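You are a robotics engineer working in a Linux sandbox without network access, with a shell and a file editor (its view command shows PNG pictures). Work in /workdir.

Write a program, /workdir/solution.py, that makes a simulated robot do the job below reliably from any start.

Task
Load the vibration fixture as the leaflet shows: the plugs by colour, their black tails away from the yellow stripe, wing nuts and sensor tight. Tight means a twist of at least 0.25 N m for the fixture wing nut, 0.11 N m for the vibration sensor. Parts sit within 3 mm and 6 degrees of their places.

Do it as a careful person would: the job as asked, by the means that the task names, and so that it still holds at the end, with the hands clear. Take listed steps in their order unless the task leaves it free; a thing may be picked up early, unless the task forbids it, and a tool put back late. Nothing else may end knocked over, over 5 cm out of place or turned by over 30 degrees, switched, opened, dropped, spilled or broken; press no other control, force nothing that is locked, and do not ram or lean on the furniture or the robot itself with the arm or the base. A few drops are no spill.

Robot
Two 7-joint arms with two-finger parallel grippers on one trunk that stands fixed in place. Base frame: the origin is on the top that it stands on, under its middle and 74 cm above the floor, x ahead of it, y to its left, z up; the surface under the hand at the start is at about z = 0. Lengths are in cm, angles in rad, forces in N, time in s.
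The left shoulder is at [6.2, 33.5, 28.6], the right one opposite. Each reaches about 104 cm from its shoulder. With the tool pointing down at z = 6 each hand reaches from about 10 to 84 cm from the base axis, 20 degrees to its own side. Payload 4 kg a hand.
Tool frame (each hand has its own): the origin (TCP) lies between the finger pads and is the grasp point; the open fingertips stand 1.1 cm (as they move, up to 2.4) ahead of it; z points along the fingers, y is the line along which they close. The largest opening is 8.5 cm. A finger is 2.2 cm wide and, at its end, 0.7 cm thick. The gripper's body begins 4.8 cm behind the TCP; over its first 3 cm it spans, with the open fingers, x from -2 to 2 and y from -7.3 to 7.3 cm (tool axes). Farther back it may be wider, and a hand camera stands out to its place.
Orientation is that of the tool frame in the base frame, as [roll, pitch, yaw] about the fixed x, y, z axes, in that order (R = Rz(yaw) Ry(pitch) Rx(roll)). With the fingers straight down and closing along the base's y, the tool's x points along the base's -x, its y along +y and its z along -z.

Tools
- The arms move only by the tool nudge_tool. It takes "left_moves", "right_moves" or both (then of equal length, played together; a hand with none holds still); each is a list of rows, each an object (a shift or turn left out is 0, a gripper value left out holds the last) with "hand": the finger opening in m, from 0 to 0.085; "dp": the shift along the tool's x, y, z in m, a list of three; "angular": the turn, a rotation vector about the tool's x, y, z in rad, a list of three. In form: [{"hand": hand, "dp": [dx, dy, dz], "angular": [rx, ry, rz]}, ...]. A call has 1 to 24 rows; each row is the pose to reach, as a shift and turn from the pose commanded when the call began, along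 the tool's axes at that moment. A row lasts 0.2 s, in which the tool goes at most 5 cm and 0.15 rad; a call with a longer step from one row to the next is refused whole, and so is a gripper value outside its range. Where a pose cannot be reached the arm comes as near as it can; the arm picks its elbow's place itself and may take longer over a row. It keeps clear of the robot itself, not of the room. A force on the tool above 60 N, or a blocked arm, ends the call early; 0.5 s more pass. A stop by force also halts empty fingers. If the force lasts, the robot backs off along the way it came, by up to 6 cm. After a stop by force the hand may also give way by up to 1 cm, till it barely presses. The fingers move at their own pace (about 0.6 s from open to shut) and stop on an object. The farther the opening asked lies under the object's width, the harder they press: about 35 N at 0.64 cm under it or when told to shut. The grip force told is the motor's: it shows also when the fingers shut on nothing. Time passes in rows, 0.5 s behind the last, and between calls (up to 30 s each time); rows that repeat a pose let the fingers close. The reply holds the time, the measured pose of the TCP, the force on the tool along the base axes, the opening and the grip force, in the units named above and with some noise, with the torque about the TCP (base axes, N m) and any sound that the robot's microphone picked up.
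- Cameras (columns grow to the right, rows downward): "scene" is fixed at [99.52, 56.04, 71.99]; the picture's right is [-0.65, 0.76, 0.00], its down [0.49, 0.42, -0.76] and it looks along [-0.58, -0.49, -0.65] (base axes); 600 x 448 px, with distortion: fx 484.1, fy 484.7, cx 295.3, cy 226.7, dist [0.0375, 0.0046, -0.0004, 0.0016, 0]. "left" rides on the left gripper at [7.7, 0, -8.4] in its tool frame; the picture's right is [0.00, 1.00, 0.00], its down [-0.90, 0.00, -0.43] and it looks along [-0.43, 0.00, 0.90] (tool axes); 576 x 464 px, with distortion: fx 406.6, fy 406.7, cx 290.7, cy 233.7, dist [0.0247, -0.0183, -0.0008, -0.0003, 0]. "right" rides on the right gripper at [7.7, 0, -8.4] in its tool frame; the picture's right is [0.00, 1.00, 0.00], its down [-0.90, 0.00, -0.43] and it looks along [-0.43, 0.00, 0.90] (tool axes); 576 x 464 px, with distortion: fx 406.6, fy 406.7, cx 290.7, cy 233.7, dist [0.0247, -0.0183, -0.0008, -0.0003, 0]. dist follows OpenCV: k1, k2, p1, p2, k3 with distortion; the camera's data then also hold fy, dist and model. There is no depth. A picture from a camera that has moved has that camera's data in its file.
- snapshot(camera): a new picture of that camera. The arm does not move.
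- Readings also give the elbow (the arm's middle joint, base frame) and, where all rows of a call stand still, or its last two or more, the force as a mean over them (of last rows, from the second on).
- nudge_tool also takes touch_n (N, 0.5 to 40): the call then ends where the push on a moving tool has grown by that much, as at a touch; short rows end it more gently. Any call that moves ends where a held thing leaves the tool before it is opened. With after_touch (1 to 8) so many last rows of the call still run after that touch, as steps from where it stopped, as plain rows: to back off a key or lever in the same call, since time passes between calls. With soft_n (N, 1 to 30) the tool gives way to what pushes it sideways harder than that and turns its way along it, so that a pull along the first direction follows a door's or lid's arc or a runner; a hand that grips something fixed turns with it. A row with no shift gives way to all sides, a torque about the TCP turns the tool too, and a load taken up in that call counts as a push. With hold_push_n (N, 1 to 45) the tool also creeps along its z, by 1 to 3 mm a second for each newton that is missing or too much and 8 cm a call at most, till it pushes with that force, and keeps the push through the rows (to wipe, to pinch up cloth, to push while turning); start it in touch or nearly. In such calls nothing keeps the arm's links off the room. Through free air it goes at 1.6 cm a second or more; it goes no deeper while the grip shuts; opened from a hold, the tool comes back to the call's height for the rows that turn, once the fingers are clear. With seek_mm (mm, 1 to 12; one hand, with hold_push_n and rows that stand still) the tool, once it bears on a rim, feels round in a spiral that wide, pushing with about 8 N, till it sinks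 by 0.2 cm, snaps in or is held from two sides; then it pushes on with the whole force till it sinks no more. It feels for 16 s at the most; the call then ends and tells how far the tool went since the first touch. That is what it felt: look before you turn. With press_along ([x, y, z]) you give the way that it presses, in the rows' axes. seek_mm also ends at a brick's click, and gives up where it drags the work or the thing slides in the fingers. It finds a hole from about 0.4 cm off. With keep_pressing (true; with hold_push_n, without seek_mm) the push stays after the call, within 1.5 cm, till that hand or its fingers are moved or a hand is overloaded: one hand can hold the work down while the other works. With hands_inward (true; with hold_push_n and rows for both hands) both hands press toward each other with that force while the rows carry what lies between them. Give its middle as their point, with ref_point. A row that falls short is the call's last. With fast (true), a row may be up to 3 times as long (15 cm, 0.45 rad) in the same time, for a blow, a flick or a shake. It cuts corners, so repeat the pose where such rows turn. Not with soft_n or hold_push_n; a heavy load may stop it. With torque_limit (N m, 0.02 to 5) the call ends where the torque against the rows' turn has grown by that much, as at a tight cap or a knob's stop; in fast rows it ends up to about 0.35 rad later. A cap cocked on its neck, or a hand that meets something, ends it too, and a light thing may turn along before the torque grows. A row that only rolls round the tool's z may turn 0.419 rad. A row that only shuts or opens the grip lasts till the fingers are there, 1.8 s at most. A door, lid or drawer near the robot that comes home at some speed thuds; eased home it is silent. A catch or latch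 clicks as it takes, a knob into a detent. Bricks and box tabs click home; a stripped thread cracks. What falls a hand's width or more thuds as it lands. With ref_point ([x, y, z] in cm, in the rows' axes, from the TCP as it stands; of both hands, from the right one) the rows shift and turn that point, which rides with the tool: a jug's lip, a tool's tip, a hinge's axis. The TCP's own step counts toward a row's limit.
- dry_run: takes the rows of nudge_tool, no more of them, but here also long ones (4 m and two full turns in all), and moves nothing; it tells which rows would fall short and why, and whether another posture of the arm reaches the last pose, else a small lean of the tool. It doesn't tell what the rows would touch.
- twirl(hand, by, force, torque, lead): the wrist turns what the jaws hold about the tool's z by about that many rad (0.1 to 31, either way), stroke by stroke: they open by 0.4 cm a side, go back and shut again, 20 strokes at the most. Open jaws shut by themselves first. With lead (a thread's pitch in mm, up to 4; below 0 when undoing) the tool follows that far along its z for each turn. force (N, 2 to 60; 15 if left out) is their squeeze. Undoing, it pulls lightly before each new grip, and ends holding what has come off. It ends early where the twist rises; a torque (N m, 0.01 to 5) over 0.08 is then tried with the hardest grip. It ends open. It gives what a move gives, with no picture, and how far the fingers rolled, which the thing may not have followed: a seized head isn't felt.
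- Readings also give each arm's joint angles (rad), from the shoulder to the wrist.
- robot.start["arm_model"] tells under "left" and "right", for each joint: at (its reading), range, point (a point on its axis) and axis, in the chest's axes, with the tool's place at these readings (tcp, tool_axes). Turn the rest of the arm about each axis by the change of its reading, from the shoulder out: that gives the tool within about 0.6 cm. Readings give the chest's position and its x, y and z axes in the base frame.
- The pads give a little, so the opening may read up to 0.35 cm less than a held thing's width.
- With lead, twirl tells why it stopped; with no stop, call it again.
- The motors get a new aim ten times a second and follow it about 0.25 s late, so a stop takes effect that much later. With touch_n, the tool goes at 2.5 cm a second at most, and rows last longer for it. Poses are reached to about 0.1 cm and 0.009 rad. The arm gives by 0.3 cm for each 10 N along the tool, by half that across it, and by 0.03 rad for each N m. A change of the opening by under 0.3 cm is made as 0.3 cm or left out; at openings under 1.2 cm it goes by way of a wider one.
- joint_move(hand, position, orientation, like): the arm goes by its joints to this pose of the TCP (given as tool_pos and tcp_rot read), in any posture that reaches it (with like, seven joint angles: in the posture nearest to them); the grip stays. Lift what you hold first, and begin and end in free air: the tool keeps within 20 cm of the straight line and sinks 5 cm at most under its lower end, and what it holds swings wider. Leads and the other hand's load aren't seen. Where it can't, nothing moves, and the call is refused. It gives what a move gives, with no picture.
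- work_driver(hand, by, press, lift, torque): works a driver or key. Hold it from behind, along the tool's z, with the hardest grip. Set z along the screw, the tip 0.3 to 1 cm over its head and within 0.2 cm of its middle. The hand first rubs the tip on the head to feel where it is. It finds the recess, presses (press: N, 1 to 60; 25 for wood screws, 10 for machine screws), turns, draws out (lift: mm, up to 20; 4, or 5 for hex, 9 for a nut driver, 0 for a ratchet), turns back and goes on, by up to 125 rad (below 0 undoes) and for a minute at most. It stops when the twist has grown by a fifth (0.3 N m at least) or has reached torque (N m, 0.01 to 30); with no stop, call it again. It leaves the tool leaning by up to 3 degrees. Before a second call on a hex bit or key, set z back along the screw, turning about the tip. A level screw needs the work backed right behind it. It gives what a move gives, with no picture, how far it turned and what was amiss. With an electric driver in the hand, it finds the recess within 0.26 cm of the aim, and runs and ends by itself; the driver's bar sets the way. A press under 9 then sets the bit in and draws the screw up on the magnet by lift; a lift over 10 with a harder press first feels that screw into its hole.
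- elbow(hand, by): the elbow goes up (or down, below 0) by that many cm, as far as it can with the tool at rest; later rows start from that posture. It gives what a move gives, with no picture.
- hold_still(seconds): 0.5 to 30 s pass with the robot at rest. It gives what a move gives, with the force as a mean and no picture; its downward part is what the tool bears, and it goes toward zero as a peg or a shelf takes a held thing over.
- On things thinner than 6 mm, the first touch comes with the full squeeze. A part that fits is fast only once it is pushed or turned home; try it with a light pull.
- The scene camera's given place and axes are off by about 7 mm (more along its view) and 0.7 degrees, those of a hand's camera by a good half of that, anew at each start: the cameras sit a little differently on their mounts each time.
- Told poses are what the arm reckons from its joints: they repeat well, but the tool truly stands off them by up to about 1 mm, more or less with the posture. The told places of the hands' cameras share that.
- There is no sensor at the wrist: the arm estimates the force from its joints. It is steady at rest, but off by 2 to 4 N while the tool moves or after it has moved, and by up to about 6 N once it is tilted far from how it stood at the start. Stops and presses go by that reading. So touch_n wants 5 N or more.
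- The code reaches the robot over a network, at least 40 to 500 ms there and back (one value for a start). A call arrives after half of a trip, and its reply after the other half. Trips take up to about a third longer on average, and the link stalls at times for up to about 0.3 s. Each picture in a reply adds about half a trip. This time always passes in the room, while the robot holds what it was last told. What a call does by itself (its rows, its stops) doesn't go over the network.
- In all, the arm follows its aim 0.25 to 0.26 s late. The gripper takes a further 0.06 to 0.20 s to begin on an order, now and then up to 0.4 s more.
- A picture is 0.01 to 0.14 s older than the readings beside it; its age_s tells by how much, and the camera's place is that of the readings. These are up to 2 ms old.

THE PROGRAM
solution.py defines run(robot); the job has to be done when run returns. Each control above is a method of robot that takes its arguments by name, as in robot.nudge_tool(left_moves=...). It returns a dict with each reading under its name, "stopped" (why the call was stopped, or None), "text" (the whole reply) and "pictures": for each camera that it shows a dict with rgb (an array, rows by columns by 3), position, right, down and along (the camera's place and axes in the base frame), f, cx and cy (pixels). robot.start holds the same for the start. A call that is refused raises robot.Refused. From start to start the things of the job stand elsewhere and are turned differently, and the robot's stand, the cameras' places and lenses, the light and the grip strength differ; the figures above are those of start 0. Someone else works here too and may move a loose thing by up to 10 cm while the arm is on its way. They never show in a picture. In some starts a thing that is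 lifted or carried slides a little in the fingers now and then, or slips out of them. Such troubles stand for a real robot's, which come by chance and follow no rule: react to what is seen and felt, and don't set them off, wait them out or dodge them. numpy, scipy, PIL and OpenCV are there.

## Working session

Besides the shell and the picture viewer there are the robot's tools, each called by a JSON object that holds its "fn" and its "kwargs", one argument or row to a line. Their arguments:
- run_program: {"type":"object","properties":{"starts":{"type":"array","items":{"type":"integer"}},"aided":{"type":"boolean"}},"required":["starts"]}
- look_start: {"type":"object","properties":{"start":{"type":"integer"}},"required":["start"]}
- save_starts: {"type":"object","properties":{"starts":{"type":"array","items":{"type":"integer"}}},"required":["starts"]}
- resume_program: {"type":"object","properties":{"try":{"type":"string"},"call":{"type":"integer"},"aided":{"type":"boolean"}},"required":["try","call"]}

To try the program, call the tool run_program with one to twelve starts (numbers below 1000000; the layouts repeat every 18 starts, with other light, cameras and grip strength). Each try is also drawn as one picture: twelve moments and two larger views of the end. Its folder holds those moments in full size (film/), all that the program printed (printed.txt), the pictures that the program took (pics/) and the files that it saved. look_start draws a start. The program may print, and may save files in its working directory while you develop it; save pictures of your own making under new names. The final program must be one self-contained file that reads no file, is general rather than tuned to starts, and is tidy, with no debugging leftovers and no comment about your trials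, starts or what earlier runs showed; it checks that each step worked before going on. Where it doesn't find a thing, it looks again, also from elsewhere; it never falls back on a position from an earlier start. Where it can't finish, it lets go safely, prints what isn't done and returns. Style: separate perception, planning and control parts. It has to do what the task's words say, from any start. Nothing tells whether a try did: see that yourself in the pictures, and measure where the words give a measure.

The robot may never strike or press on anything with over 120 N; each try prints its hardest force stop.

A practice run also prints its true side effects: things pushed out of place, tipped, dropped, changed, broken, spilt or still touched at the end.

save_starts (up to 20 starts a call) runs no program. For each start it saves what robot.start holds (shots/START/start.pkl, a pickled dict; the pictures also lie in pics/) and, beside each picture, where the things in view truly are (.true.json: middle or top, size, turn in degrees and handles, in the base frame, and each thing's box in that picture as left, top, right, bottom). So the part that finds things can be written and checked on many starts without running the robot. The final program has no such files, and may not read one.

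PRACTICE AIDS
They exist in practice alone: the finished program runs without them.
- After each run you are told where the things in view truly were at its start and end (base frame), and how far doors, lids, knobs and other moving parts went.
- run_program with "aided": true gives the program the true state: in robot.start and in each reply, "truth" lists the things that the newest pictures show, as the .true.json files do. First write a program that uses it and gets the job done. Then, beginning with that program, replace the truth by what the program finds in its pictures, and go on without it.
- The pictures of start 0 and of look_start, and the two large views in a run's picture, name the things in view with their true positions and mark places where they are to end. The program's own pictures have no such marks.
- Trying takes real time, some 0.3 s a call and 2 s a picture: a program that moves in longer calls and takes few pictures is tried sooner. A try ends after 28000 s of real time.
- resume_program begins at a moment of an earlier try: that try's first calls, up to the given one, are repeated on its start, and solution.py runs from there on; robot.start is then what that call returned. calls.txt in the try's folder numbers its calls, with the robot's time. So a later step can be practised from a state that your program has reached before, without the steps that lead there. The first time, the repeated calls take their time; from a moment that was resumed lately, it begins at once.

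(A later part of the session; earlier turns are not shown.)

```bash
cd /workdir; cat src/1_geometry.py
```

```text
"""Loads the vibration fixture: saddles, plugs, clamp bar, wing nuts and sensor.

Lengths are in cm, angles in rad, and a pose is a 4 x 4 matrix. The file has five parts:
geometry and part models, perception, planning, control, and the job itself.
"""
import itertools
from dataclasses import dataclass, field
from functools import cached_property, lru_cache

import cv2
import numpy as np
from scipy.spatial.transform import Rotation

# ======================================================================================
# Geometry and part models
# ======================================================================================

PI = np.pi
UP = np.array([0.0, 0.0, 1.0])


def frame(position=(0, 0, 0), rotation=None):
    pose = np.eye(4)
    pose[:3, 3] = position
    if rotation is not None:
        pose[:3, :3] = rotation
    return pose


def shift(x=0.0, y=0.0, z=0.0):
    return frame((x, y, z))


def turn(vector):
    """Pose that turns by a rotation vector."""
    return frame(rotation=cv2.Rodrigues(np.asarray(vector, float))[0])


def about_x(angle):
    return turn((angle, 0, 0))


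def about_y(angle):
    return turn((0, angle, 0))


def about_z(angle):
    return turn((0, 0, angle))


def inverse(pose):
    back = pose[:3, :3].T
    return frame(-back @ pose[:3, 3], back)


def apply(pose, points):
    return np.asarray(points, float) @ pose[:3, :3].T + pose[:3, 3]


def place_of(pose):
    return pose[:3, 3]


def yaw_of(pose):
    return np.arctan2(pose[1, 0], pose[0, 0])


def rotation_vector(pose):
    return Rotation.from_matrix(pose[:3, :3]).as_rotvec()


def apart(a, b):
    """Distance and angle between two poses."""
    step = inverse(a) @ b
    return np.linalg.norm(place_of(step)), np.linalg.norm(rotation_vector(step))


def nudged(pose, change):
    """The pose shifted by change[:3] and turned about its origin by change[3:], in outer axes."""
    return frame(place_of(pose) + change[:3], turn(change[3:])[:3, :3] @ pose[:3, :3])


def raised(pose, height):
    return shift(z=height) @ pose


def wrap(angle):
    return (angle + PI) % (2 * PI) - PI


def unit(vector):
    return vector / np.linalg.norm(vector, axis=-1, keepdims=True)


DOWN = about_y(PI)


class Solid:
    """Convex body between two rings of corners.

    A mark is a flat patch on another body. Edges under the height sharp_from don't show well in pictures.
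    """

    def __init__(self, low, high, paint, mark=False, sharp_from=-np.inf):
        self.low, self.high = np.array(low, float), np.array(high, float)
        self.paint, self.mark, self.sharp_from = paint, mark, sharp_from
        self.corners = np.vstack([self.low, self.high])
        low, high = self.low, self.high
        next_low, next_high = np.roll(low, -1, axis=0), np.roll(high, -1, axis=0)
        cap = np.cross(low[1] - low[0], low[2] - low[0])
        normals = unit(np.vstack([cap, cap, np.cross(next_low - low, high - low)]))
        on_face = np.vstack([low[0], high[0], low])
        outward = np.sign(((on_face - self.corners.mean(0)) * normals).sum(1))
        self.normals = normals * outward[:, None]
        self.offsets = (self.normals * on_face).sum(1)
        sides = 2 + np.arange(len(low))
        self.edges = list(zip(
            np.vstack([low, high, low]), np.vstack([next_low, next_high, high]),
            np.r_[0 * sides, 0 * sides + 1, np.roll(sides, 1)], np.r_[sides, sides, sides]))

    def moved(self, pose):
        return Solid(apply(pose, self.low), apply(pose, self.high), self.paint, self.mark)


def block(xs, ys, zs, paint, **options):
    ring = [(xs[0], ys[0]), (xs[1], ys[0]), (xs[1], ys[1]), (xs[0], ys[1])]
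    return Solid(*[[(x, y, z) for x, y in ring] for z in zs], paint, **options)


def column(diameters, zs, paint, x=0.0, sides=20, phase=0.0, **options):
    """Upright cylinder, cone or prism; the diameters are taken across the corners."""
    angles = phase + 2 * PI * np.arange(sides) / sides
    rings = [np.c_[x + d / 2 * np.cos(angles), d / 2 * np.sin(angles), np.full(sides, z)]
             for d, z in zip(np.broadcast_to(diameters, 2), zs)]
    return Solid(*rings, paint, **options)


class Boxes:
    """A set of oriented boxes."""

    def __init__(self, centres, axes, halves):
        self.centres, self.axes, self.halves = centres, axes, halves

    @staticmethod
    def of(*spans):
        """Boxes given by their x, y and z ranges."""
        spans = np.array(spans, float).reshape(-1, 3, 2)
        return Boxes(spans.mean(2), np.tile(np.eye(3), (len(spans), 1, 1)),
                     abs(spans[..., 1] - spans[..., 0]) / 2)

    @staticmethod
    def join(sets):
        return Boxes(*[np.concatenate([getattr(boxes, name) for boxes in sets])
                       for name in ('centres', 'axes', 'halves')])

    def at(self, pose):
        return Boxes(apply(pose, self.centres), pose[:3, :3] @ self.axes, self.halves)

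    def grown(self, margin):
        return Boxes(self.centres, self.axes, self.halves + margin)

    def lowest(self):
        """Height of the lowest corner of each box."""
        return self.centres[:, 2] - (abs(self.axes[:, 2]) * self.halves).sum(1)

    def touches(self, other, margin=0.0):
        """Whether any box comes within the margin of any of the other's (separating axes)."""
        between = other.centres[None] - self.centres[:, None]
        reach = (abs(self.axes) @ self.halves[..., None])[:, None, :, 0] + \
                (abs(other.axes) @ other.halves[..., None])[None, :, :, 0]
        i, j = np.nonzero((abs(between) < reach + margin).all(2))
        if not len(i):
            return False
        own, its = self.axes[i].transpose(0, 2, 1), other.axes[j].transpose(0, 2, 1)
        lines = np.concatenate([own, its, np.cross(own[:, :, None], its[:, None]).reshape(-1, 9, 3)], 1)
        lines /= np.maximum(np.linalg.norm(lines, axis=2, keepdims=True), 1e-6)
        gaps = (abs(lines @ between[i, j][..., None]) - abs(lines @ self.axes[i]) @ self.halves[i][..., None]
                - abs(lines @ other.axes[j]) @ other.halves[j][..., None])
        return bool((gaps.max(1) < max(margin, 1e-3)).any())


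class Shape:
    """What a kind of thing looks like (solids), what room it takes (boxes) and how it can rest."""

    def __init__(self, name, solids, boxes=None, rests=None, period=2 * PI, spacing=0.3):
        self.name, self.solids, self.boxes = name, solids, boxes
        self.rests = {key: self.grounded(pose) for key, pose in (rests or {'level': np.eye(4)}).items()}
        self.period, self.spacing = period, spacing

    @cached_property
    def corners(self):
        return np.vstack([solid.corners for solid in self.solids])

    @cached_property
    def middle(self):
        return (self.corners.min(0) + self.corners.max(0)) / 2

    @cached_property
    def radius(self):
        return np.linalg.norm(self.corners - self.middle, axis=1).max()

    def grounded(self, pose):
        """The pose shifted so that the shape's middle is over the origin and it rests on z = 0."""
        x, y, _ = apply(pose, self.middle)
        return shift(-x, -y, -apply(pose, self.corners)[:, 2].min()) @ pose

    @cached_property
    def edge_points(self):
        """Points along all edges: place, direction, both faces' normals, and the solid's number."""
        rows = []
        for number, solid in enumerate(self.solids):
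            for start, end, one, two in solid.edges:
                length = np.linalg.norm(end - start)
                count = max(1, round(length / self.spacing)) if length > 0.05 and start[2] > solid.sharp_from else 0
                rows += [(start + (end - start) * (k + 0.5) / count, (end - start) / length,
                          solid.normals[one], solid.normals[two], number) for k in range(count)]
        return [np.array(items) for items in zip(*rows)]

    @cached_property
    def planes(self):
        """Face planes of the bodies (not the marks), and the index at which each body begins."""
        bodies = [solid for solid in self.solids if not solid.mark]
        return (np.vstack([solid.normals for solid in bodies]), np.hstack([solid.offsets for solid in bodies]),
                np.cumsum([0] + [len(solid.offsets) for solid in bodies[:-1]]))


PLATE = 1.4
STUD_X, STUD_TOP = 8.8, 11.5
SADDLE_WIDTH, SADDLE_FLOOR, SLEEVE, POCKET_PITCH = 4.57, 0.8, 3.6, 4.6
BAR_WIDTH, BAR_THICKNESS, BAR_STUD_TOP = 3.15, 1.22, 1.9
PLUG_WIDTH, PLUG_TAIL = 2.79, 1.79
NUT_SPAN, NUT_BODY = 3.9, 1.69
SENSOR_FLATS, SENSOR_BODY = 1.9, 1.745


def base_shape():
    """Origin in the middle of the underside, x along the row of studs, the yellow stripe toward -y."""
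    solids = [block((-10.46, 10.46), (-5.47, 5.47), (0, PLATE - 0.07), 'plate', sharp_from=0.7),
              block((-8.025, 8.025), (-5.205, -4.37), (PLATE, PLATE + 0.02), 'yellow', mark=True)]
    for x in (-STUD_X, STUD_X):
        solids += [column(0.7, (PLATE, 10.1), 'metal', x, sharp_from=np.inf),
                   column(0.8, (10.1, STUD_TOP - 0.12), 'metal', x),
                   column((0.8, 0.68), (STUD_TOP - 0.12, STUD_TOP), 'metal', x)]
    boxes = Boxes.of([(-10.5, 10.5), (-5.5, 5.5), (0, PLATE)],
                     *[[(x - 0.4, x + 0.4), (-0.4, 0.4), (PLATE, STUD_TOP)] for x in (-STUD_X, STUD_X)])
    return Shape('base', solids, boxes)


def saddle_shape():
    half = SADDLE_WIDTH / 2
    solids = [block((-9.98, 9.98), (-half, half), (0, SADDLE_FLOOR), 'white')]
    for x, side in itertools.product((-POCKET_PITCH, 0, POCKET_PITCH), (-1, 1)):
        solids.append(block((x + side * 1.45, x + side * 1.93), (-half, half), (SADDLE_FLOOR, 1.83), 'white'))
        solids.append(block((x - 1.45, x + 1.45), (side * 1.9, side * half), (SADDLE_FLOOR, 1.13), 'white'))
    for x in (-STUD_X, STUD_X):
        solids.append(column(2.2, (SADDLE_FLOOR, SLEEVE - 0.05), 'white', x))
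        solids.append(column(1.18, (SLEEVE - 0.05, SLEEVE - 0.04), 'hole', x, mark=True))
    boxes = Boxes.of([(-10, 10), (-half, half), (0, 1.8)],
                     *[[(x - 1.1, x + 1.1), (-1.1, 1.1), (1.8, SLEEVE)] for x in (-STUD_X, STUD_X)])
    return Shape('saddle', solids, boxes, period=PI)


def bar_shape():
    half = BAR_WIDTH / 2
    solids = [block((-9.97, 9.97), (-half, half), (0, BAR_THICKNESS), 'red'),
              column(0.47, (BAR_THICKNESS, BAR_STUD_TOP), 'metal')]
    solids += [column(0.95, (BAR_THICKNESS, BAR_THICKNESS + 0.01), 'hole', x, mark=True) for x in (-STUD_X, STUD_X)]
    boxes = Boxes.of([(-10, 10), (-half, half), (0, BAR_THICKNESS)], [(-0.25, 0.25), (-0.25, 0.25), (0, BAR_STUD_TOP)])
    return Shape('clamp bar', solids, boxes, period=PI)


def plug_shape(colour):
    """Origin in the middle of the coloured body, x toward the tail."""
    full = PLUG_WIDTH / np.cos(PI / 8)
    body = [((full - 0.26, full), (-1.79, -1.66)), (full, (-1.66, 1.66)), ((full, full - 0.26), (1.66, 1.79))]
    solids = [column(diameters, ends, colour, sides=8, phase=PI / 8) for diameters, ends in body]
    solids += [column(1.79, (-3.0, -1.79), 'metal'), column(PLUG_TAIL, (1.79, 3.6), 'dark'),
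               column((1.46, 0.875), (3.6, 5.59), 'dark')]
    boxes = Boxes.of([(-1.8, 1.8), (-1.4, 1.4), (-1.4, 1.4)], [(-3.1, 5.6), (-0.88, 0.88), (-0.88, 0.88)])
    return Shape(colour + ' plug', [solid.moved(about_y(PI / 2)) for solid in solids], boxes, spacing=0.2)


def tipped(angle):
    """Turns an upright part so that its top tips toward x and its own x lies along y."""
    return about_y(angle) @ about_z(PI / 2)


def nut_shape():
    """Origin in the middle of the foot, z along the thread, wings along x."""
    profile = [(0.8, 0.22), (1.23, 0.3), (1.95, 1.1), (1.95, 1.81), (1.57, 2.02), (1.04, 1.79), (0.76, 1.23)]
    wings = [Solid(*[[(side * r, y, z) for r, z in profile] for y in (-0.18, 0.18)], 'metal') for side in (-1, 1)]
    boxes = Boxes.of([(-0.85, 0.85), (-0.85, 0.85), (0, 1.2)], [(-1.95, 1.95), (-0.2, 0.2), (0.3, 2.0)])
    rests = {'level': tipped(PI / 2), 'rolled left': about_x(0.34) @ tipped(PI / 2),
             'rolled right': about_x(-0.34) @ tipped(PI / 2), 'nose down': tipped(2.25),
             'upright': np.eye(4), 'inverted': tipped(PI)}
    return Shape('wing nut', [column(NUT_BODY, (0, 1.2), 'metal')] + wings, boxes, rests, spacing=0.15)


def sensor_shape():
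    """Origin in the middle of the foot, z along the thread, two flats facing y."""
    solids = [column(SENSOR_FLATS / np.cos(PI / 6), (0, 0.9), 'brass', sides=6),
              column(SENSOR_BODY, (0.9, 2.57), 'brass'), column(0.35, (2.57, 3.13), 'metal', sides=12)]
    boxes = Boxes.of([(-1.1, 1.1), (-0.95, 0.95), (0, 2.6)], [(-0.2, 0.2), (-0.2, 0.2), (2.6, 3.15)])
    return Shape('sensor', solids, boxes, {'level': tipped(1.615), 'upright': np.eye(4)}, spacing=0.15)


def leaflet_shape():
    """Origin in the middle of the front foot edge; the board leans back toward y."""
    lean = about_x(-0.52)
    board = block((-21, 21), (0, 0.3), (0, 30.5), 'white').moved(lean)
    boxes = Boxes.join([Boxes.of([(-21, 21), (0, 10), (0, 30.5)]).at(lean), Boxes.of([(-21, 21), (10, 20), (0, 17)])])
    return Shape('leaflet', [board], boxes, spacing=1.0)


BASE, SADDLE, BAR, NUT, SENSOR, LEAFLET = (
    base_shape(), saddle_shape(), bar_shape(), nut_shape(), sensor_shape(), leaflet_shape())
BEAMS = (SADDLE, BAR)
PLUGS = {colour: plug_shape(colour) for colour in ('blue', 'orange', 'grey')}


def fingertip(opening):
    """How far the fingertips stand ahead of the TCP at an opening."""
    return np.sqrt(32.6 - (opening / 2 - 0.49) ** 2) - 3.27


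def finger_boxes(opening):
    tip, half = fingertip(opening), opening / 2
    return Boxes.of(*[[(-1.1, 1.1), (side * half, side * (half + thickness)), (tip - 3.7, tip - back)]
                      for side in (-1, 1) for thickness, back in ((0.7, 0.0), (1.3, 0.6))])


def hand_boxes(opening):
    """Linkage, body, camera and wrist in the tool frame."""
    tip, links, knuckles = fingertip(opening), opening / 2 + 3.2, max(6.3, opening / 2 + 3.1)
    return Boxes.of([(-1.4, 1.4), (-links, links), (tip - 5.5, tip - 3.5)],
                    [(-2, 2), (-knuckles, knuckles), (-9.8, tip - 5.5)],
                    [(-5.4, 3.7), (-3.7, 3.7), (-13, -8.2)], [(3.7, 10), (-2.3, 2.3), (-13, -8.1)],
                    [(-4.6, 8.1), (-4.6, 4.6), (-17.3, -13)], [(-4.6, 4.6), (-4.6, 4.6), (-36, -17.3)])


def post(x, y, radius, height):
    slab = Boxes.of([(-radius, radius), (-0.42 * radius, 0.42 * radius), (0, height)])
    return Boxes.join([slab.at(shift(x, y) @ about_z(k * PI / 4)) for k in range(4)])


CAMERA_ON_TOOL = frame((7.7, 0, -8.4), np.array([[0, -0.9026, -0.4305], [1, 0, 0], [0, -0.4305, 0.9026]]))
TRUNK = Boxes.join([post(0, 0, 4.8, 6.5), post(6.2, 33.5, 4.8, 34), post(6.2, -33.5, 4.8, 34),
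                    Boxes.of([(-13, 7.3), (-2.6, 2.6), (6.5, 10.1)], [(-13, 2), (-2, 2), (10, 60)])])


@dataclass(eq=False)
class Thing:
    """A thing in the room, as last seen or placed."""
    shape: Shape
    pose: np.ndarray
    rest: str = 'level'
    score: float = 0.0
    support: float = 0.0
    mounted: bool = False
    failed_grips: list = field(default_factory=list)
    stopovers: list = field(default_factory=list)

    @property
    def middle(self):
        return apply(self.pose, self.shape.middle)

    @property
    def floor(self):
        """The frame on the surface right under the thing's middle."""
        return self.pose @ inverse(self.shape.rests[self.rest])

    @property
    def boxes(self):
        return self.shape.boxes.at(self.pose)
```

```bash
cd /workdir; cat src/2a_view.py src/2b_find.py
```

```text
# ======================================================================================
# Perception
# ======================================================================================

# Each paint's range of log(red / green), log(blue / green) and log brightness, all relative to the mat.
PAINTS = {
    'mat': ((-0.04, 0.04), (-0.04, 0.04), (-0.8, 0.4)),
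    'dark': ((0.14, 0.40), (0.02, 0.22), (-3.0, -0.3)),
    'plate': ((0.14, 0.32), (0.05, 0.20), (-1.5, 0.35)),
    'white': ((0.18, 0.36), (-0.10, 0.06), (-0.5, 1.0)),
    'grey': ((0.16, 0.28), (0.07, 0.17), (-0.5, 0.4)),
    'metal': ((0.11, 0.36), (-0.02, 0.22), (-3.0, 1.0)),
    'yellow': ((0.22, 0.50), (-1.30, -0.40), (-0.2, 0.5)),
    'brass': ((0.15, 0.56), (-1.10, -0.20), (-1.3, 0.5)),
    'orange': ((0.60, 1.10), (-1.10, -0.35), (-1.0, 0.4)),
    'red': ((0.70, 1.70), (-0.20, 0.20), (-1.2, 0.3)),
    'blue': ((-0.55, 0.00), (0.35, 1.00), (-1.2, 0.3)),
    'hole': ((-9.0, 9.0), (-9.0, 9.0), (-3.0, -0.3)),
}
PAINT_SOFTNESS = (0.07, 0.07, 0.25)


def finger_shape(opening):
    """The two fingers and their links, as the hand camera sees them."""
    tip, half = fingertip(opening), opening / 2
    finger = [(0, 0), (0.6, 0), (1.35, -0.7), (1.45, -3.75), (0, -3.75)]
    link = [(0.3, -3.7), (1.5, -3.6), (2.5, -4.0), (3.6, -7.0), (0.3, -7.0)]
    return Shape('fingers', [Solid(*[[(x, side * (half + y), tip + z) for y, z in outline] for x in (-width, width)], 'dark')
                             for side in (-1, 1) for outline, width in ((finger, 1.1), (link, 1.4))])


class View:
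    """A picture of a hand camera, with the tool pose and finger opening at which it was taken."""

    def __init__(self, picture, tool, opening, mount):
        self.rgb = picture['rgb'].astype(np.float32)
        self.size = self.rgb.shape[:2]
        self.focal = np.array([picture['f'], picture.get('fy', picture['f'])])
        self.centre = np.array([picture['cx'], picture['cy']])
        self.lens = np.r_[picture.get('dist', []), np.zeros(5)][:5]
        axes = np.c_[picture['right'], picture['down'], picture['along']]
        self.told = frame(picture['position'], Rotation.from_matrix(axes).as_matrix())
        self.tool, self.opening, self.likeness = tool, opening, {}
        self.remount(mount)

    def remount(self, mount):
        """Corrects the camera's told place by how it truly sits on the hand."""
        self.camera = self.told @ mount
        self.eye, self.from_world = place_of(self.camera), inverse(self.camera)
        fingers = self.silhouette(finger_shape(self.opening), self.tool)
        self.usable = cv2.dilate(fingers, np.ones((3, 3)), iterations=22 if np.allclose(mount, np.eye(4)) else 5) == 0

    def project(self, points):
        """Pixels of points in the base frame."""
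        local = apply(self.from_world, points)
        x, y = np.moveaxis(np.clip(local[..., :2] / np.maximum(local[..., 2:], 0.5), -2, 2), -1, 0)
        k1, k2, p1, p2, k3 = self.lens
        r = np.minimum(x * x + y * y, 1.2)
        scale = 1 + r * (k1 + r * (k2 + r * k3))
        bent = [x * scale + 2 * p1 * x * y + p2 * (r + 2 * x * x), y * scale + p1 * (r + 2 * y * y) + 2 * p2 * x * y]
        return np.stack(bent, -1) * self.focal + self.centre

    def sample(self, image, pixels):
        """Values of an image at pixels; zero outside the picture."""
        flat = np.asarray(pixels, np.float32).reshape(-1, pixels.shape[-2], 2)
        values = cv2.remap(np.asarray(image, np.float32), flat, None, cv2.INTER_LINEAR)
        return values.reshape(pixels.shape[:-1] + image.shape[2:])

    def pixel_size(self, point):
        return np.linalg.norm(point - self.eye, axis=-1) / self.focal[0]

    def draw(self, canvas, solid, pose, value):
        hull = cv2.convexHull(np.round(16 * self.project(apply(pose, solid.corners))).astype(np.int32))
        cv2.fillConvexPoly(canvas, hull, value, shift=4)

    def silhouette(self, shape, pose):
        canvas = np.zeros(self.size, np.uint8)
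        for solid in shape.solids:
            self.draw(canvas, solid, pose, 1)
        return canvas

    def covered(self, things):
        canvas = np.zeros(self.size, np.uint8)
        for thing in things:
            canvas |= self.silhouette(thing.shape, thing.pose)
        return canvas

    @cached_property
    def tints(self):
        logs = np.log(cv2.GaussianBlur(self.rgb, (0, 0), 0.7) + 8)
        red, green, blue = np.moveaxis(logs, -1, 0)
        mat = (green - red > 0.11) & (green - red < 0.4) & (green - blue > 0.02) & (green - blue < 0.25) & (green > 4)
        red, green, blue = np.moveaxis(logs - np.median(logs[mat] if mat.sum() > 500 else [[4.8, 5.04, 4.93]], 0), -1, 0)
        return red - green, blue - green, (red + green + blue) / 3

    @cached_property
    def stands_out(self):
        """How much each pixel's brightness differs from its wider surroundings, from 0 to 1."""
        level = np.clip(128 + 80 * self.tints[2], 0, 255).astype(np.uint8)
        contrast = cv2.absdiff(level, cv2.medianBlur(level, 61)).astype(np.float32)
        return cv2.morphologyEx(np.clip((contrast - 5) / 10, 0, 1), cv2.MORPH_CLOSE, np.ones((5, 5)))

    def like(self, paint):
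        """How well each pixel fits a paint, from 0 to 1."""
        if paint not in self.likeness:
            off = [np.maximum(low - tint, tint - high) / softness
                   for tint, (low, high), softness in zip(self.tints, PAINTS[paint], PAINT_SOFTNESS)]
            self.likeness[paint] = np.clip(1 - np.maximum.reduce(off), 0, 1)
        return self.likeness[paint]


def ray_entries(shape, pose, eye, points):
    """Where the rays from the eye through the points enter each body (1 is at the point; inf: missed)."""
    normals, offsets, firsts = shape.planes
    back = inverse(pose)
    eye = apply(back, eye)
    slope = (apply(back, points) - eye) @ normals.T
    crossing = (offsets - normals @ eye) / np.where(abs(slope) < 1e-9, 1e-9, slope)
    enter = np.maximum.reduceat(np.where(slope < 0, crossing, 0), firsts, axis=1)
    leave = np.minimum.reduceat(np.where(slope >= 0, crossing, np.inf), firsts, axis=1)
    return np.where(enter < leave, enter, np.inf)


def outline(view, thing, others):
    """Points (in the thing's frame) on its visible borders, with their outward directions and paints."""
    points, tangents, one, two, numbers = thing.shape.edge_points
    rays = apply(inverse(thing.pose), view.eye) - points
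    keep = ((one * rays).sum(1) > 0) != ((two * rays).sum(1) > 0)
    outward = unit(np.cross(tangents[keep], rays[keep]) + 1e-9)
    outward *= np.sign((outward * (one + two)[keep]).sum(1, keepdims=True))
    points, paints = points[keep], np.array([solid.paint for solid in thing.shape.solids])[numbers[keep]]
    places = apply(thing.pose, points)
    beside = apply(thing.pose, points + outward * 2.5 * view.pixel_size(places)[:, None])
    on_edge = apply(thing.pose, points + outward * 0.005)
    keep = view.sample(view.usable, view.project(places)[None])[0] > 0.99
    sight = unit(thing.middle - view.eye)
    for other in [thing] + [other for other in others if other is not thing]:
        if np.linalg.norm(np.cross(other.middle - view.eye, sight)) < other.shape.radius + 1.5 * thing.shape.radius:
            same = paints[:, None] == np.array([solid.paint for solid in other.shape.solids if not solid.mark])
            next_to = ray_entries(other.shape, other.pose, view.eye, beside)
            keep &= ~((ray_entries(other.shape, other.pose, view.eye, on_edge) < 0.995) | (next_to < 0.985)
                      | (same & np.isfinite(next_to))).any(1)
    return points[keep], outward[keep], paints[keep]


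def match_edges(view, thing, others, reach):
    """Finds the picture's edge across each border point; gives points, normals, edge positions, weights."""
    points, outward, paints = outline(view, thing, others)
    if not len(points):
        return points, np.zeros((0, 2)), np.zeros(0), np.zeros(0)
    pixels = view.project(apply(thing.pose, points))
    normals = unit(view.project(apply(thing.pose, points + 0.02 * outward)) - pixels)
    steps = np.arange(-reach - 3, reach + 3.1, 0.5)
    lines = pixels[:, None] + steps[:, None] * normals[:, None]
    along = (normals[:, ::-1] * (1, -1))[:, None]
    colours = sum(view.sample(view.rgb, lines + k * along) for k in (-1, 0, 1)) / 3
    strength = np.linalg.norm(colours[:, 7:-3] + colours[:, 6:-4] - colours[:, 4:-6] - colours[:, 3:-7], axis=2)
    strength *= view.sample(view.usable, lines[:, 5:-5]) > 0.99
    likeness = np.zeros(lines.shape[:2])
    for paint in set(paints):
        likeness[paints == paint] = view.sample(view.like(paint), lines[paints == paint])
    before, middle, after = strength[:, :-2], strength[:, 1:-1], strength[:, 2:]
    fitting = 0.15 + likeness[:, 2:-10] * (1 - 0.8 * likeness[:, 10:-2])
    merit = np.sqrt(middle) * fitting * ((middle >= before) & (middle > after)) * np.exp(-0.7 * (steps[6:-6] / reach) ** 2)
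    best = np.arange(len(points)), merit.argmax(1)
    curve = np.minimum(before[best] - 2 * middle[best] + after[best], -1e-6)
    offsets = steps[6:-6][best[1]] + 0.25 * np.clip((before[best] - after[best]) / curve, -1, 1)
    weights = np.clip((middle[best] - 8) / 30, 0, 1) * np.minimum(fitting[best] + 0.2, 1) * (merit[best] > 0)
    return points, normals, (pixels * normals).sum(1) + offsets, weights


def fit_edges(arrange, spread, reaches, others=()):
    """Fits parameters so that model borders lie on picture edges.

    arrange(parameters) lists (view, thing) pairs; spread is how far each parameter may be from zero.
    Returns the parameters and the support: the share of border points that found their edge,
    in that direction of the picture where the share is least.
    """
    spread = np.array(spread, float)
    values, support = np.zeros(len(spread)), 0.0
    for reach in reaches:
        matches = [match_edges(view, thing, others, reach) for view, thing in arrange(values)]
        weights = np.concatenate([match[3] for match in matches])
        if len(weights) < 8:
            return values, 0.0

        def misses(parameters):
            return np.concatenate([(view.project(apply(thing.pose, points)) * normals).sum(1) - edges
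                                   for (view, thing), (points, normals, edges, _) in zip(arrange(parameters), matches)])

        start, start_miss = values, misses(values)
        slopes = np.array([misses(values + step) - start_miss for step in 1e-4 * np.eye(len(values))]).T / 1e-4
        miss = start_miss
        for scale in (reach / 2, reach / 3, reach / 4, reach / 4):
            weighted = slopes.T * weights / (1 + (miss / scale) ** 2) / (4 * scale) ** 2
            values = start - np.linalg.solve(weighted @ slopes + np.diag(spread ** -2.0),
                                             weighted @ start_miss + start / spread ** 2)
            miss = start_miss + slopes @ (values - start)
        headings = np.arange(12) * PI / 12
        bearing = (np.vstack([match[1] for match in matches]) @ [np.cos(headings), np.sin(headings)]) ** 2
        allowed = np.concatenate([np.maximum(0.045 / view.pixel_size(apply(thing.pose, match[0])), 1.0)
                                  for (view, thing), match in zip(arrange(values), matches)])
        support = (((abs(miss) < allowed) & (weights > 0.1)) @ bearing / (bearing.sum(0) + 1e-6)).min()
    return values, support


def paint_map(shape, pose, eye, draw, size):
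    """Number of the nearest solid's paint at each pixel (0: none), and the list of paints."""
    paints = sorted({solid.paint for solid in shape.solids})
    canvas = np.zeros(size, np.uint8)
    for solid in sorted(shape.solids, key=lambda solid: (
            solid.mark, -np.linalg.norm(apply(pose, solid.corners) - eye, axis=1).min())):
        draw(canvas, solid, pose, 1 + paints.index(solid.paint))
    return canvas, paints


def stencil(canvas, paints, gap, ring_width):
    """Weights for each paint's pixels (together 1), and for a ring of pixels a gap away from them."""
    masks = {paint: canvas == number for number, paint in enumerate(paints, 1) if paint != 'hole'}
    roots = {paint: np.sqrt(mask.sum()) for paint, mask in masks.items() if mask.any()}
    weights = {paint: masks[paint] / np.float32(root * sum(roots.values())) for paint, root in roots.items()}
    distance = cv2.distanceTransform((canvas == 0).astype(np.uint8), cv2.DIST_L2, 3)
    ring = (distance > gap) & (distance <= gap + ring_width)
    return weights, ring / np.float32(max(ring.sum(), 1))


def evidence(view, paints, others):
    """Per paint where a new thing could show it, and where something other than mat is unaccounted for."""
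    parts = view.covered([other for other in others if other.shape is not BASE]) > 0
    plate = view.covered([other for other in others if other.shape is BASE]) > 0
    free = view.usable & ~parts
    inside = {paint: view.like(paint) * free for paint in paints}
    unexplained = (1 - view.like('mat')) * free
    if plate.any():
        plate = cv2.dilate(plate.astype(np.uint8), np.ones((5, 5))) > 0
        for paint in {'metal', 'grey', 'dark', 'brass'} & set(paints):
            inside[paint] = np.where(plate, inside[paint] * view.stands_out, inside[paint])
        unexplained = np.where(plate, view.stands_out * free, unexplained)
    return inside, unexplained


def rate(view, thing, seen):
    """How well a thing at its pose explains the picture: near 1 if well, and if it is in full view."""
    weights, ring = stencil(*paint_map(thing.shape, thing.pose, view.eye, view.draw, view.size),
                            2.0, max(2.0, 0.3 / view.pixel_size(thing.middle)))
    inside, unexplained = seen
    in_picture = view.sample(np.ones(view.size), view.project(apply(thing.pose, thing.shape.corners))[None]).mean()
    return in_picture * (sum((weights[paint] * inside[paint]).sum() for paint in weights) - 0.7 * (ring * unexplained).sum())


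def propose(view, shape, rest, seen, centre, radius, floor, count):
    """Likely poses of a resting shape near a spot: its image, turned step by step, is slid over the picture."""
    height = floor + apply(shape.rests[rest], shape.middle)[2]
    cell = max(shape.radius / 22, 1.5 * view.pixel_size(np.r_[centre[:2], height]))
    half, span = int((1.3 * shape.radius + 0.5) / cell), int((radius + shape.radius) / cell)
    steps = np.arange(-span, span + 1) * cell
    grid = np.stack(np.broadcast_arrays(centre[0] + steps, centre[1] + steps[:, None], height), -1)
    pixels = view.project(grid)
    inside, unexplained = {paint: view.sample(image, pixels) for paint, image in seen[0].items()}, view.sample(seen[1], pixels)
    eye = view.eye - np.r_[centre[:2], floor]

    def draw(canvas, solid, pose, value):
        rays = apply(pose, solid.corners) - eye
        flat = (eye + rays * (height - view.eye[2]) / np.minimum(rays[:, 2:], -1))[:, :2] / cell + half
        cv2.fillConvexPoly(canvas, cv2.convexHull(np.round(16 * flat).astype(np.int32)), value, shift=4)

    yaws = np.arange(0, shape.period, 0.1 if shape.radius > 8 else 0.2)
    best, best_yaw = np.full(grid.shape[:2], -1.0), np.zeros(grid.shape[:2])
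    for yaw in yaws:
        weights, ring = stencil(*paint_map(shape, about_z(yaw) @ shape.rests[rest], eye, draw, (2 * half + 1,) * 2),
                                1.0, max(1.5, 0.4 / cell))
        layers = [(inside[paint], weights[paint]) for paint in weights] + [(unexplained, -0.7 * ring)]
        scores = sum(cv2.filter2D(image, -1, kernel, borderType=cv2.BORDER_CONSTANT) for image, kernel in layers)
        best_yaw[scores > best], best = yaw, np.maximum(best, scores)
    best[np.hypot(steps, steps[:, None]) > radius] = -1
    found = []
    while len(found) < count and best.max() > 0.2:
        at = np.unravel_index(best.argmax(), best.shape)
        found.append(Thing(shape, shift(*grid[at][:2], floor) @ about_z(best_yaw[at]) @ shape.rests[rest], rest, best[at]))
        best[np.linalg.norm(grid - grid[at], axis=2) < min(shape.radius, 3.0)] = -1
    return found


def refine(views, thing, others, slack=0.5, lift=0.0, tilt=0.0):
    """The thing fitted to the pictures' edges; lift and tilt say how far it may leave its level."""
    middle = frame(thing.middle)

    def moved(change):
        return Thing(thing.shape, nudged(middle, change) @ inverse(middle) @ thing.pose, thing.rest)

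    reach = np.clip(slack / min(view.pixel_size(thing.middle) for view in views), 3, 18)
    spread = np.maximum([2 * slack, 2 * slack, lift, tilt, tilt, 0.3], 1e-4)
    change, support = fit_edges(lambda change: [(view, moved(change)) for view in views], spread,
                                (reach, max(reach / 2, 3), max(reach / 4, 2.5), 2), others)
    fitted = moved(change)
    fitted.support = support
    return fitted


def find(view, shape, others, centre, radius, rests=None, floors=(0.0,), count=1):
    """The best-fitting things of a shape near a spot in one picture, best first."""
    seen = evidence(view, {solid.paint for solid in shape.solids}, others)
    found = []
    for rest, floor in itertools.product(rests or shape.rests, floors):
        for guess in propose(view, shape, rest, seen, centre, radius, floor, count):
            thing = refine([view], guess, others, 0.5 if shape.radius > 4 else 0.25)
            thing.score = rate(view, thing, seen) * (0.75 + 0.25 * thing.support)
            found.append(thing)
    return sorted(found, key=lambda thing: -thing.score)


def shown(view, thing):
    """The share of a thing's corners that lie in the picture, clear of the fingers."""
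    return view.sample(view.usable, view.project(apply(thing.pose, thing.shape.corners))[None]).mean()


def coverage(view, thing):
    """How far the visible part of a thing's outline is filled with the right paints."""
    canvas, paints = paint_map(thing.shape, thing.pose, view.eye, view.draw, view.size)
    weights, _ = stencil(canvas * view.usable, paints, 0, 0)
    return sum((weights[paint] * view.like(paint)).sum() for paint in weights)


def ground_point(view):
    """Where the middle of the picture meets the table."""
    return view.eye - view.camera[:3, 2] * view.eye[2] / view.camera[2, 2]


class Ground:
    """A map of the table top: how mat-like and how white each cell has looked."""
    CELL, CORNER, SIZE = 0.5, np.array([-15.0, -85.0]), (340, 260)

    def __init__(self):
        rows, columns = np.indices(self.SIZE)
        self.points = np.dstack([self.CORNER[0] + columns * self.CELL, self.CORNER[1] + rows * self.CELL, 0 * rows])
        self.mat, self.white = np.zeros(self.SIZE, np.float32), np.zeros(self.SIZE, np.float32)

    def add(self, view):
        pixels = view.project(self.points)
        self.mat = np.maximum(self.mat, view.sample(cv2.erode(view.like('mat'), np.ones((3, 3))) * view.usable, pixels))
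        self.white = np.maximum(self.white, view.sample(view.like('white') * view.usable, pixels))

    def add_footprint(self, thing):
        """A part stands on the mat, so the ground under it is mat too."""
        flat = (apply(thing.pose, thing.shape.corners)[:, :2] - self.CORNER) / self.CELL
        hull = cv2.convexHull(np.round(flat).astype(np.int32))
        cv2.fillConvexPoly(self.mat, hull, 1.0)
        cv2.polylines(self.mat, [hull], True, 1.0, 7)

    def room(self, points):
        """Distance from each point to the nearest cell that isn't known to be mat."""
        mat = cv2.morphologyEx((self.mat > 0.5).astype(np.uint8), cv2.MORPH_CLOSE, np.ones((3, 3)))
        cells = ((np.asarray(points)[None, :, :2] - self.CORNER) / self.CELL).astype(np.float32)
        return cv2.remap(cv2.distanceTransform(mat, cv2.DIST_L2, 3), cells, None, cv2.INTER_NEAREST)[0] * self.CELL

    def board(self, facing):
        """The leaning board that faces a point: a long white foot edge with mat before it and at both ends."""
        white = np.where(self.mat > 0.5, -1, self.white).astype(np.float32)
        mat = np.where(self.mat > 0.5, 1, -self.white).astype(np.float32)
        steps = np.arange(-52, 53) * self.CELL
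        best, best_yaw = np.zeros(self.SIZE), np.zeros(self.SIZE)
        for yaw in np.arange(0, 2 * PI, 0.05):
            along = abs(steps * np.cos(yaw) + steps[:, None] * np.sin(yaw))
            back = steps[:, None] * np.cos(yaw) - steps * np.sin(yaw)
            board, front = (along < 21) & (back > 0) & (back < 3), (along < 21) & (back < 0) & (back > -2)
            ends = (along > 21) & (along < 24) & (back > 0) & (back < 3)
            scores = (cv2.filter2D(white, -1, 0.45 * board / board.sum())
                      + cv2.filter2D(mat, -1, 0.3 * front / front.sum() + 0.25 * ends / ends.sum()))
            scores *= (self.points - facing) @ (-np.sin(yaw), np.cos(yaw), 0) > 0
            best_yaw[scores > best], best = yaw, np.maximum(best, scores)
        at = np.unravel_index(best.argmax(), best.shape)
        return Thing(LEAFLET, frame(self.points[at]) @ about_z(best_yaw[at]), score=best[at])


def calibrate(views, base, others):
    """Finds how the camera sits on the hand from several pictures of the base; gives the mount and the fit's support."""
    mount, support = inverse(views[0].told) @ views[0].camera, 0.0
    for reaches in ((18, 10, 5), (3, 2, 2)):
        def correction(values):
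            return nudged(np.eye(4), values[:6])

        def base_pose(values):
            return nudged(base.pose, np.r_[values[6:8], 0, 0, 0, values[8]])

        def arrange(values):
            undo, pose = inverse(correction(values)), base_pose(values)
            return [(view, Thing(BASE, frame(wobble) @ view.camera @ undo @ view.from_world @ pose))
                    for view, wobble in zip(views, values[9:].reshape(-1, 3))]

        values, support = fit_edges(arrange, [0.5] * 3 + [0.01] * 3 + [1, 1, 0.1] + [0.03] * 3 * len(views), reaches, others)
        mount, base.pose = mount @ correction(values), base_pose(values)
        for view in views:
            view.remount(mount)
    return mount, support
```

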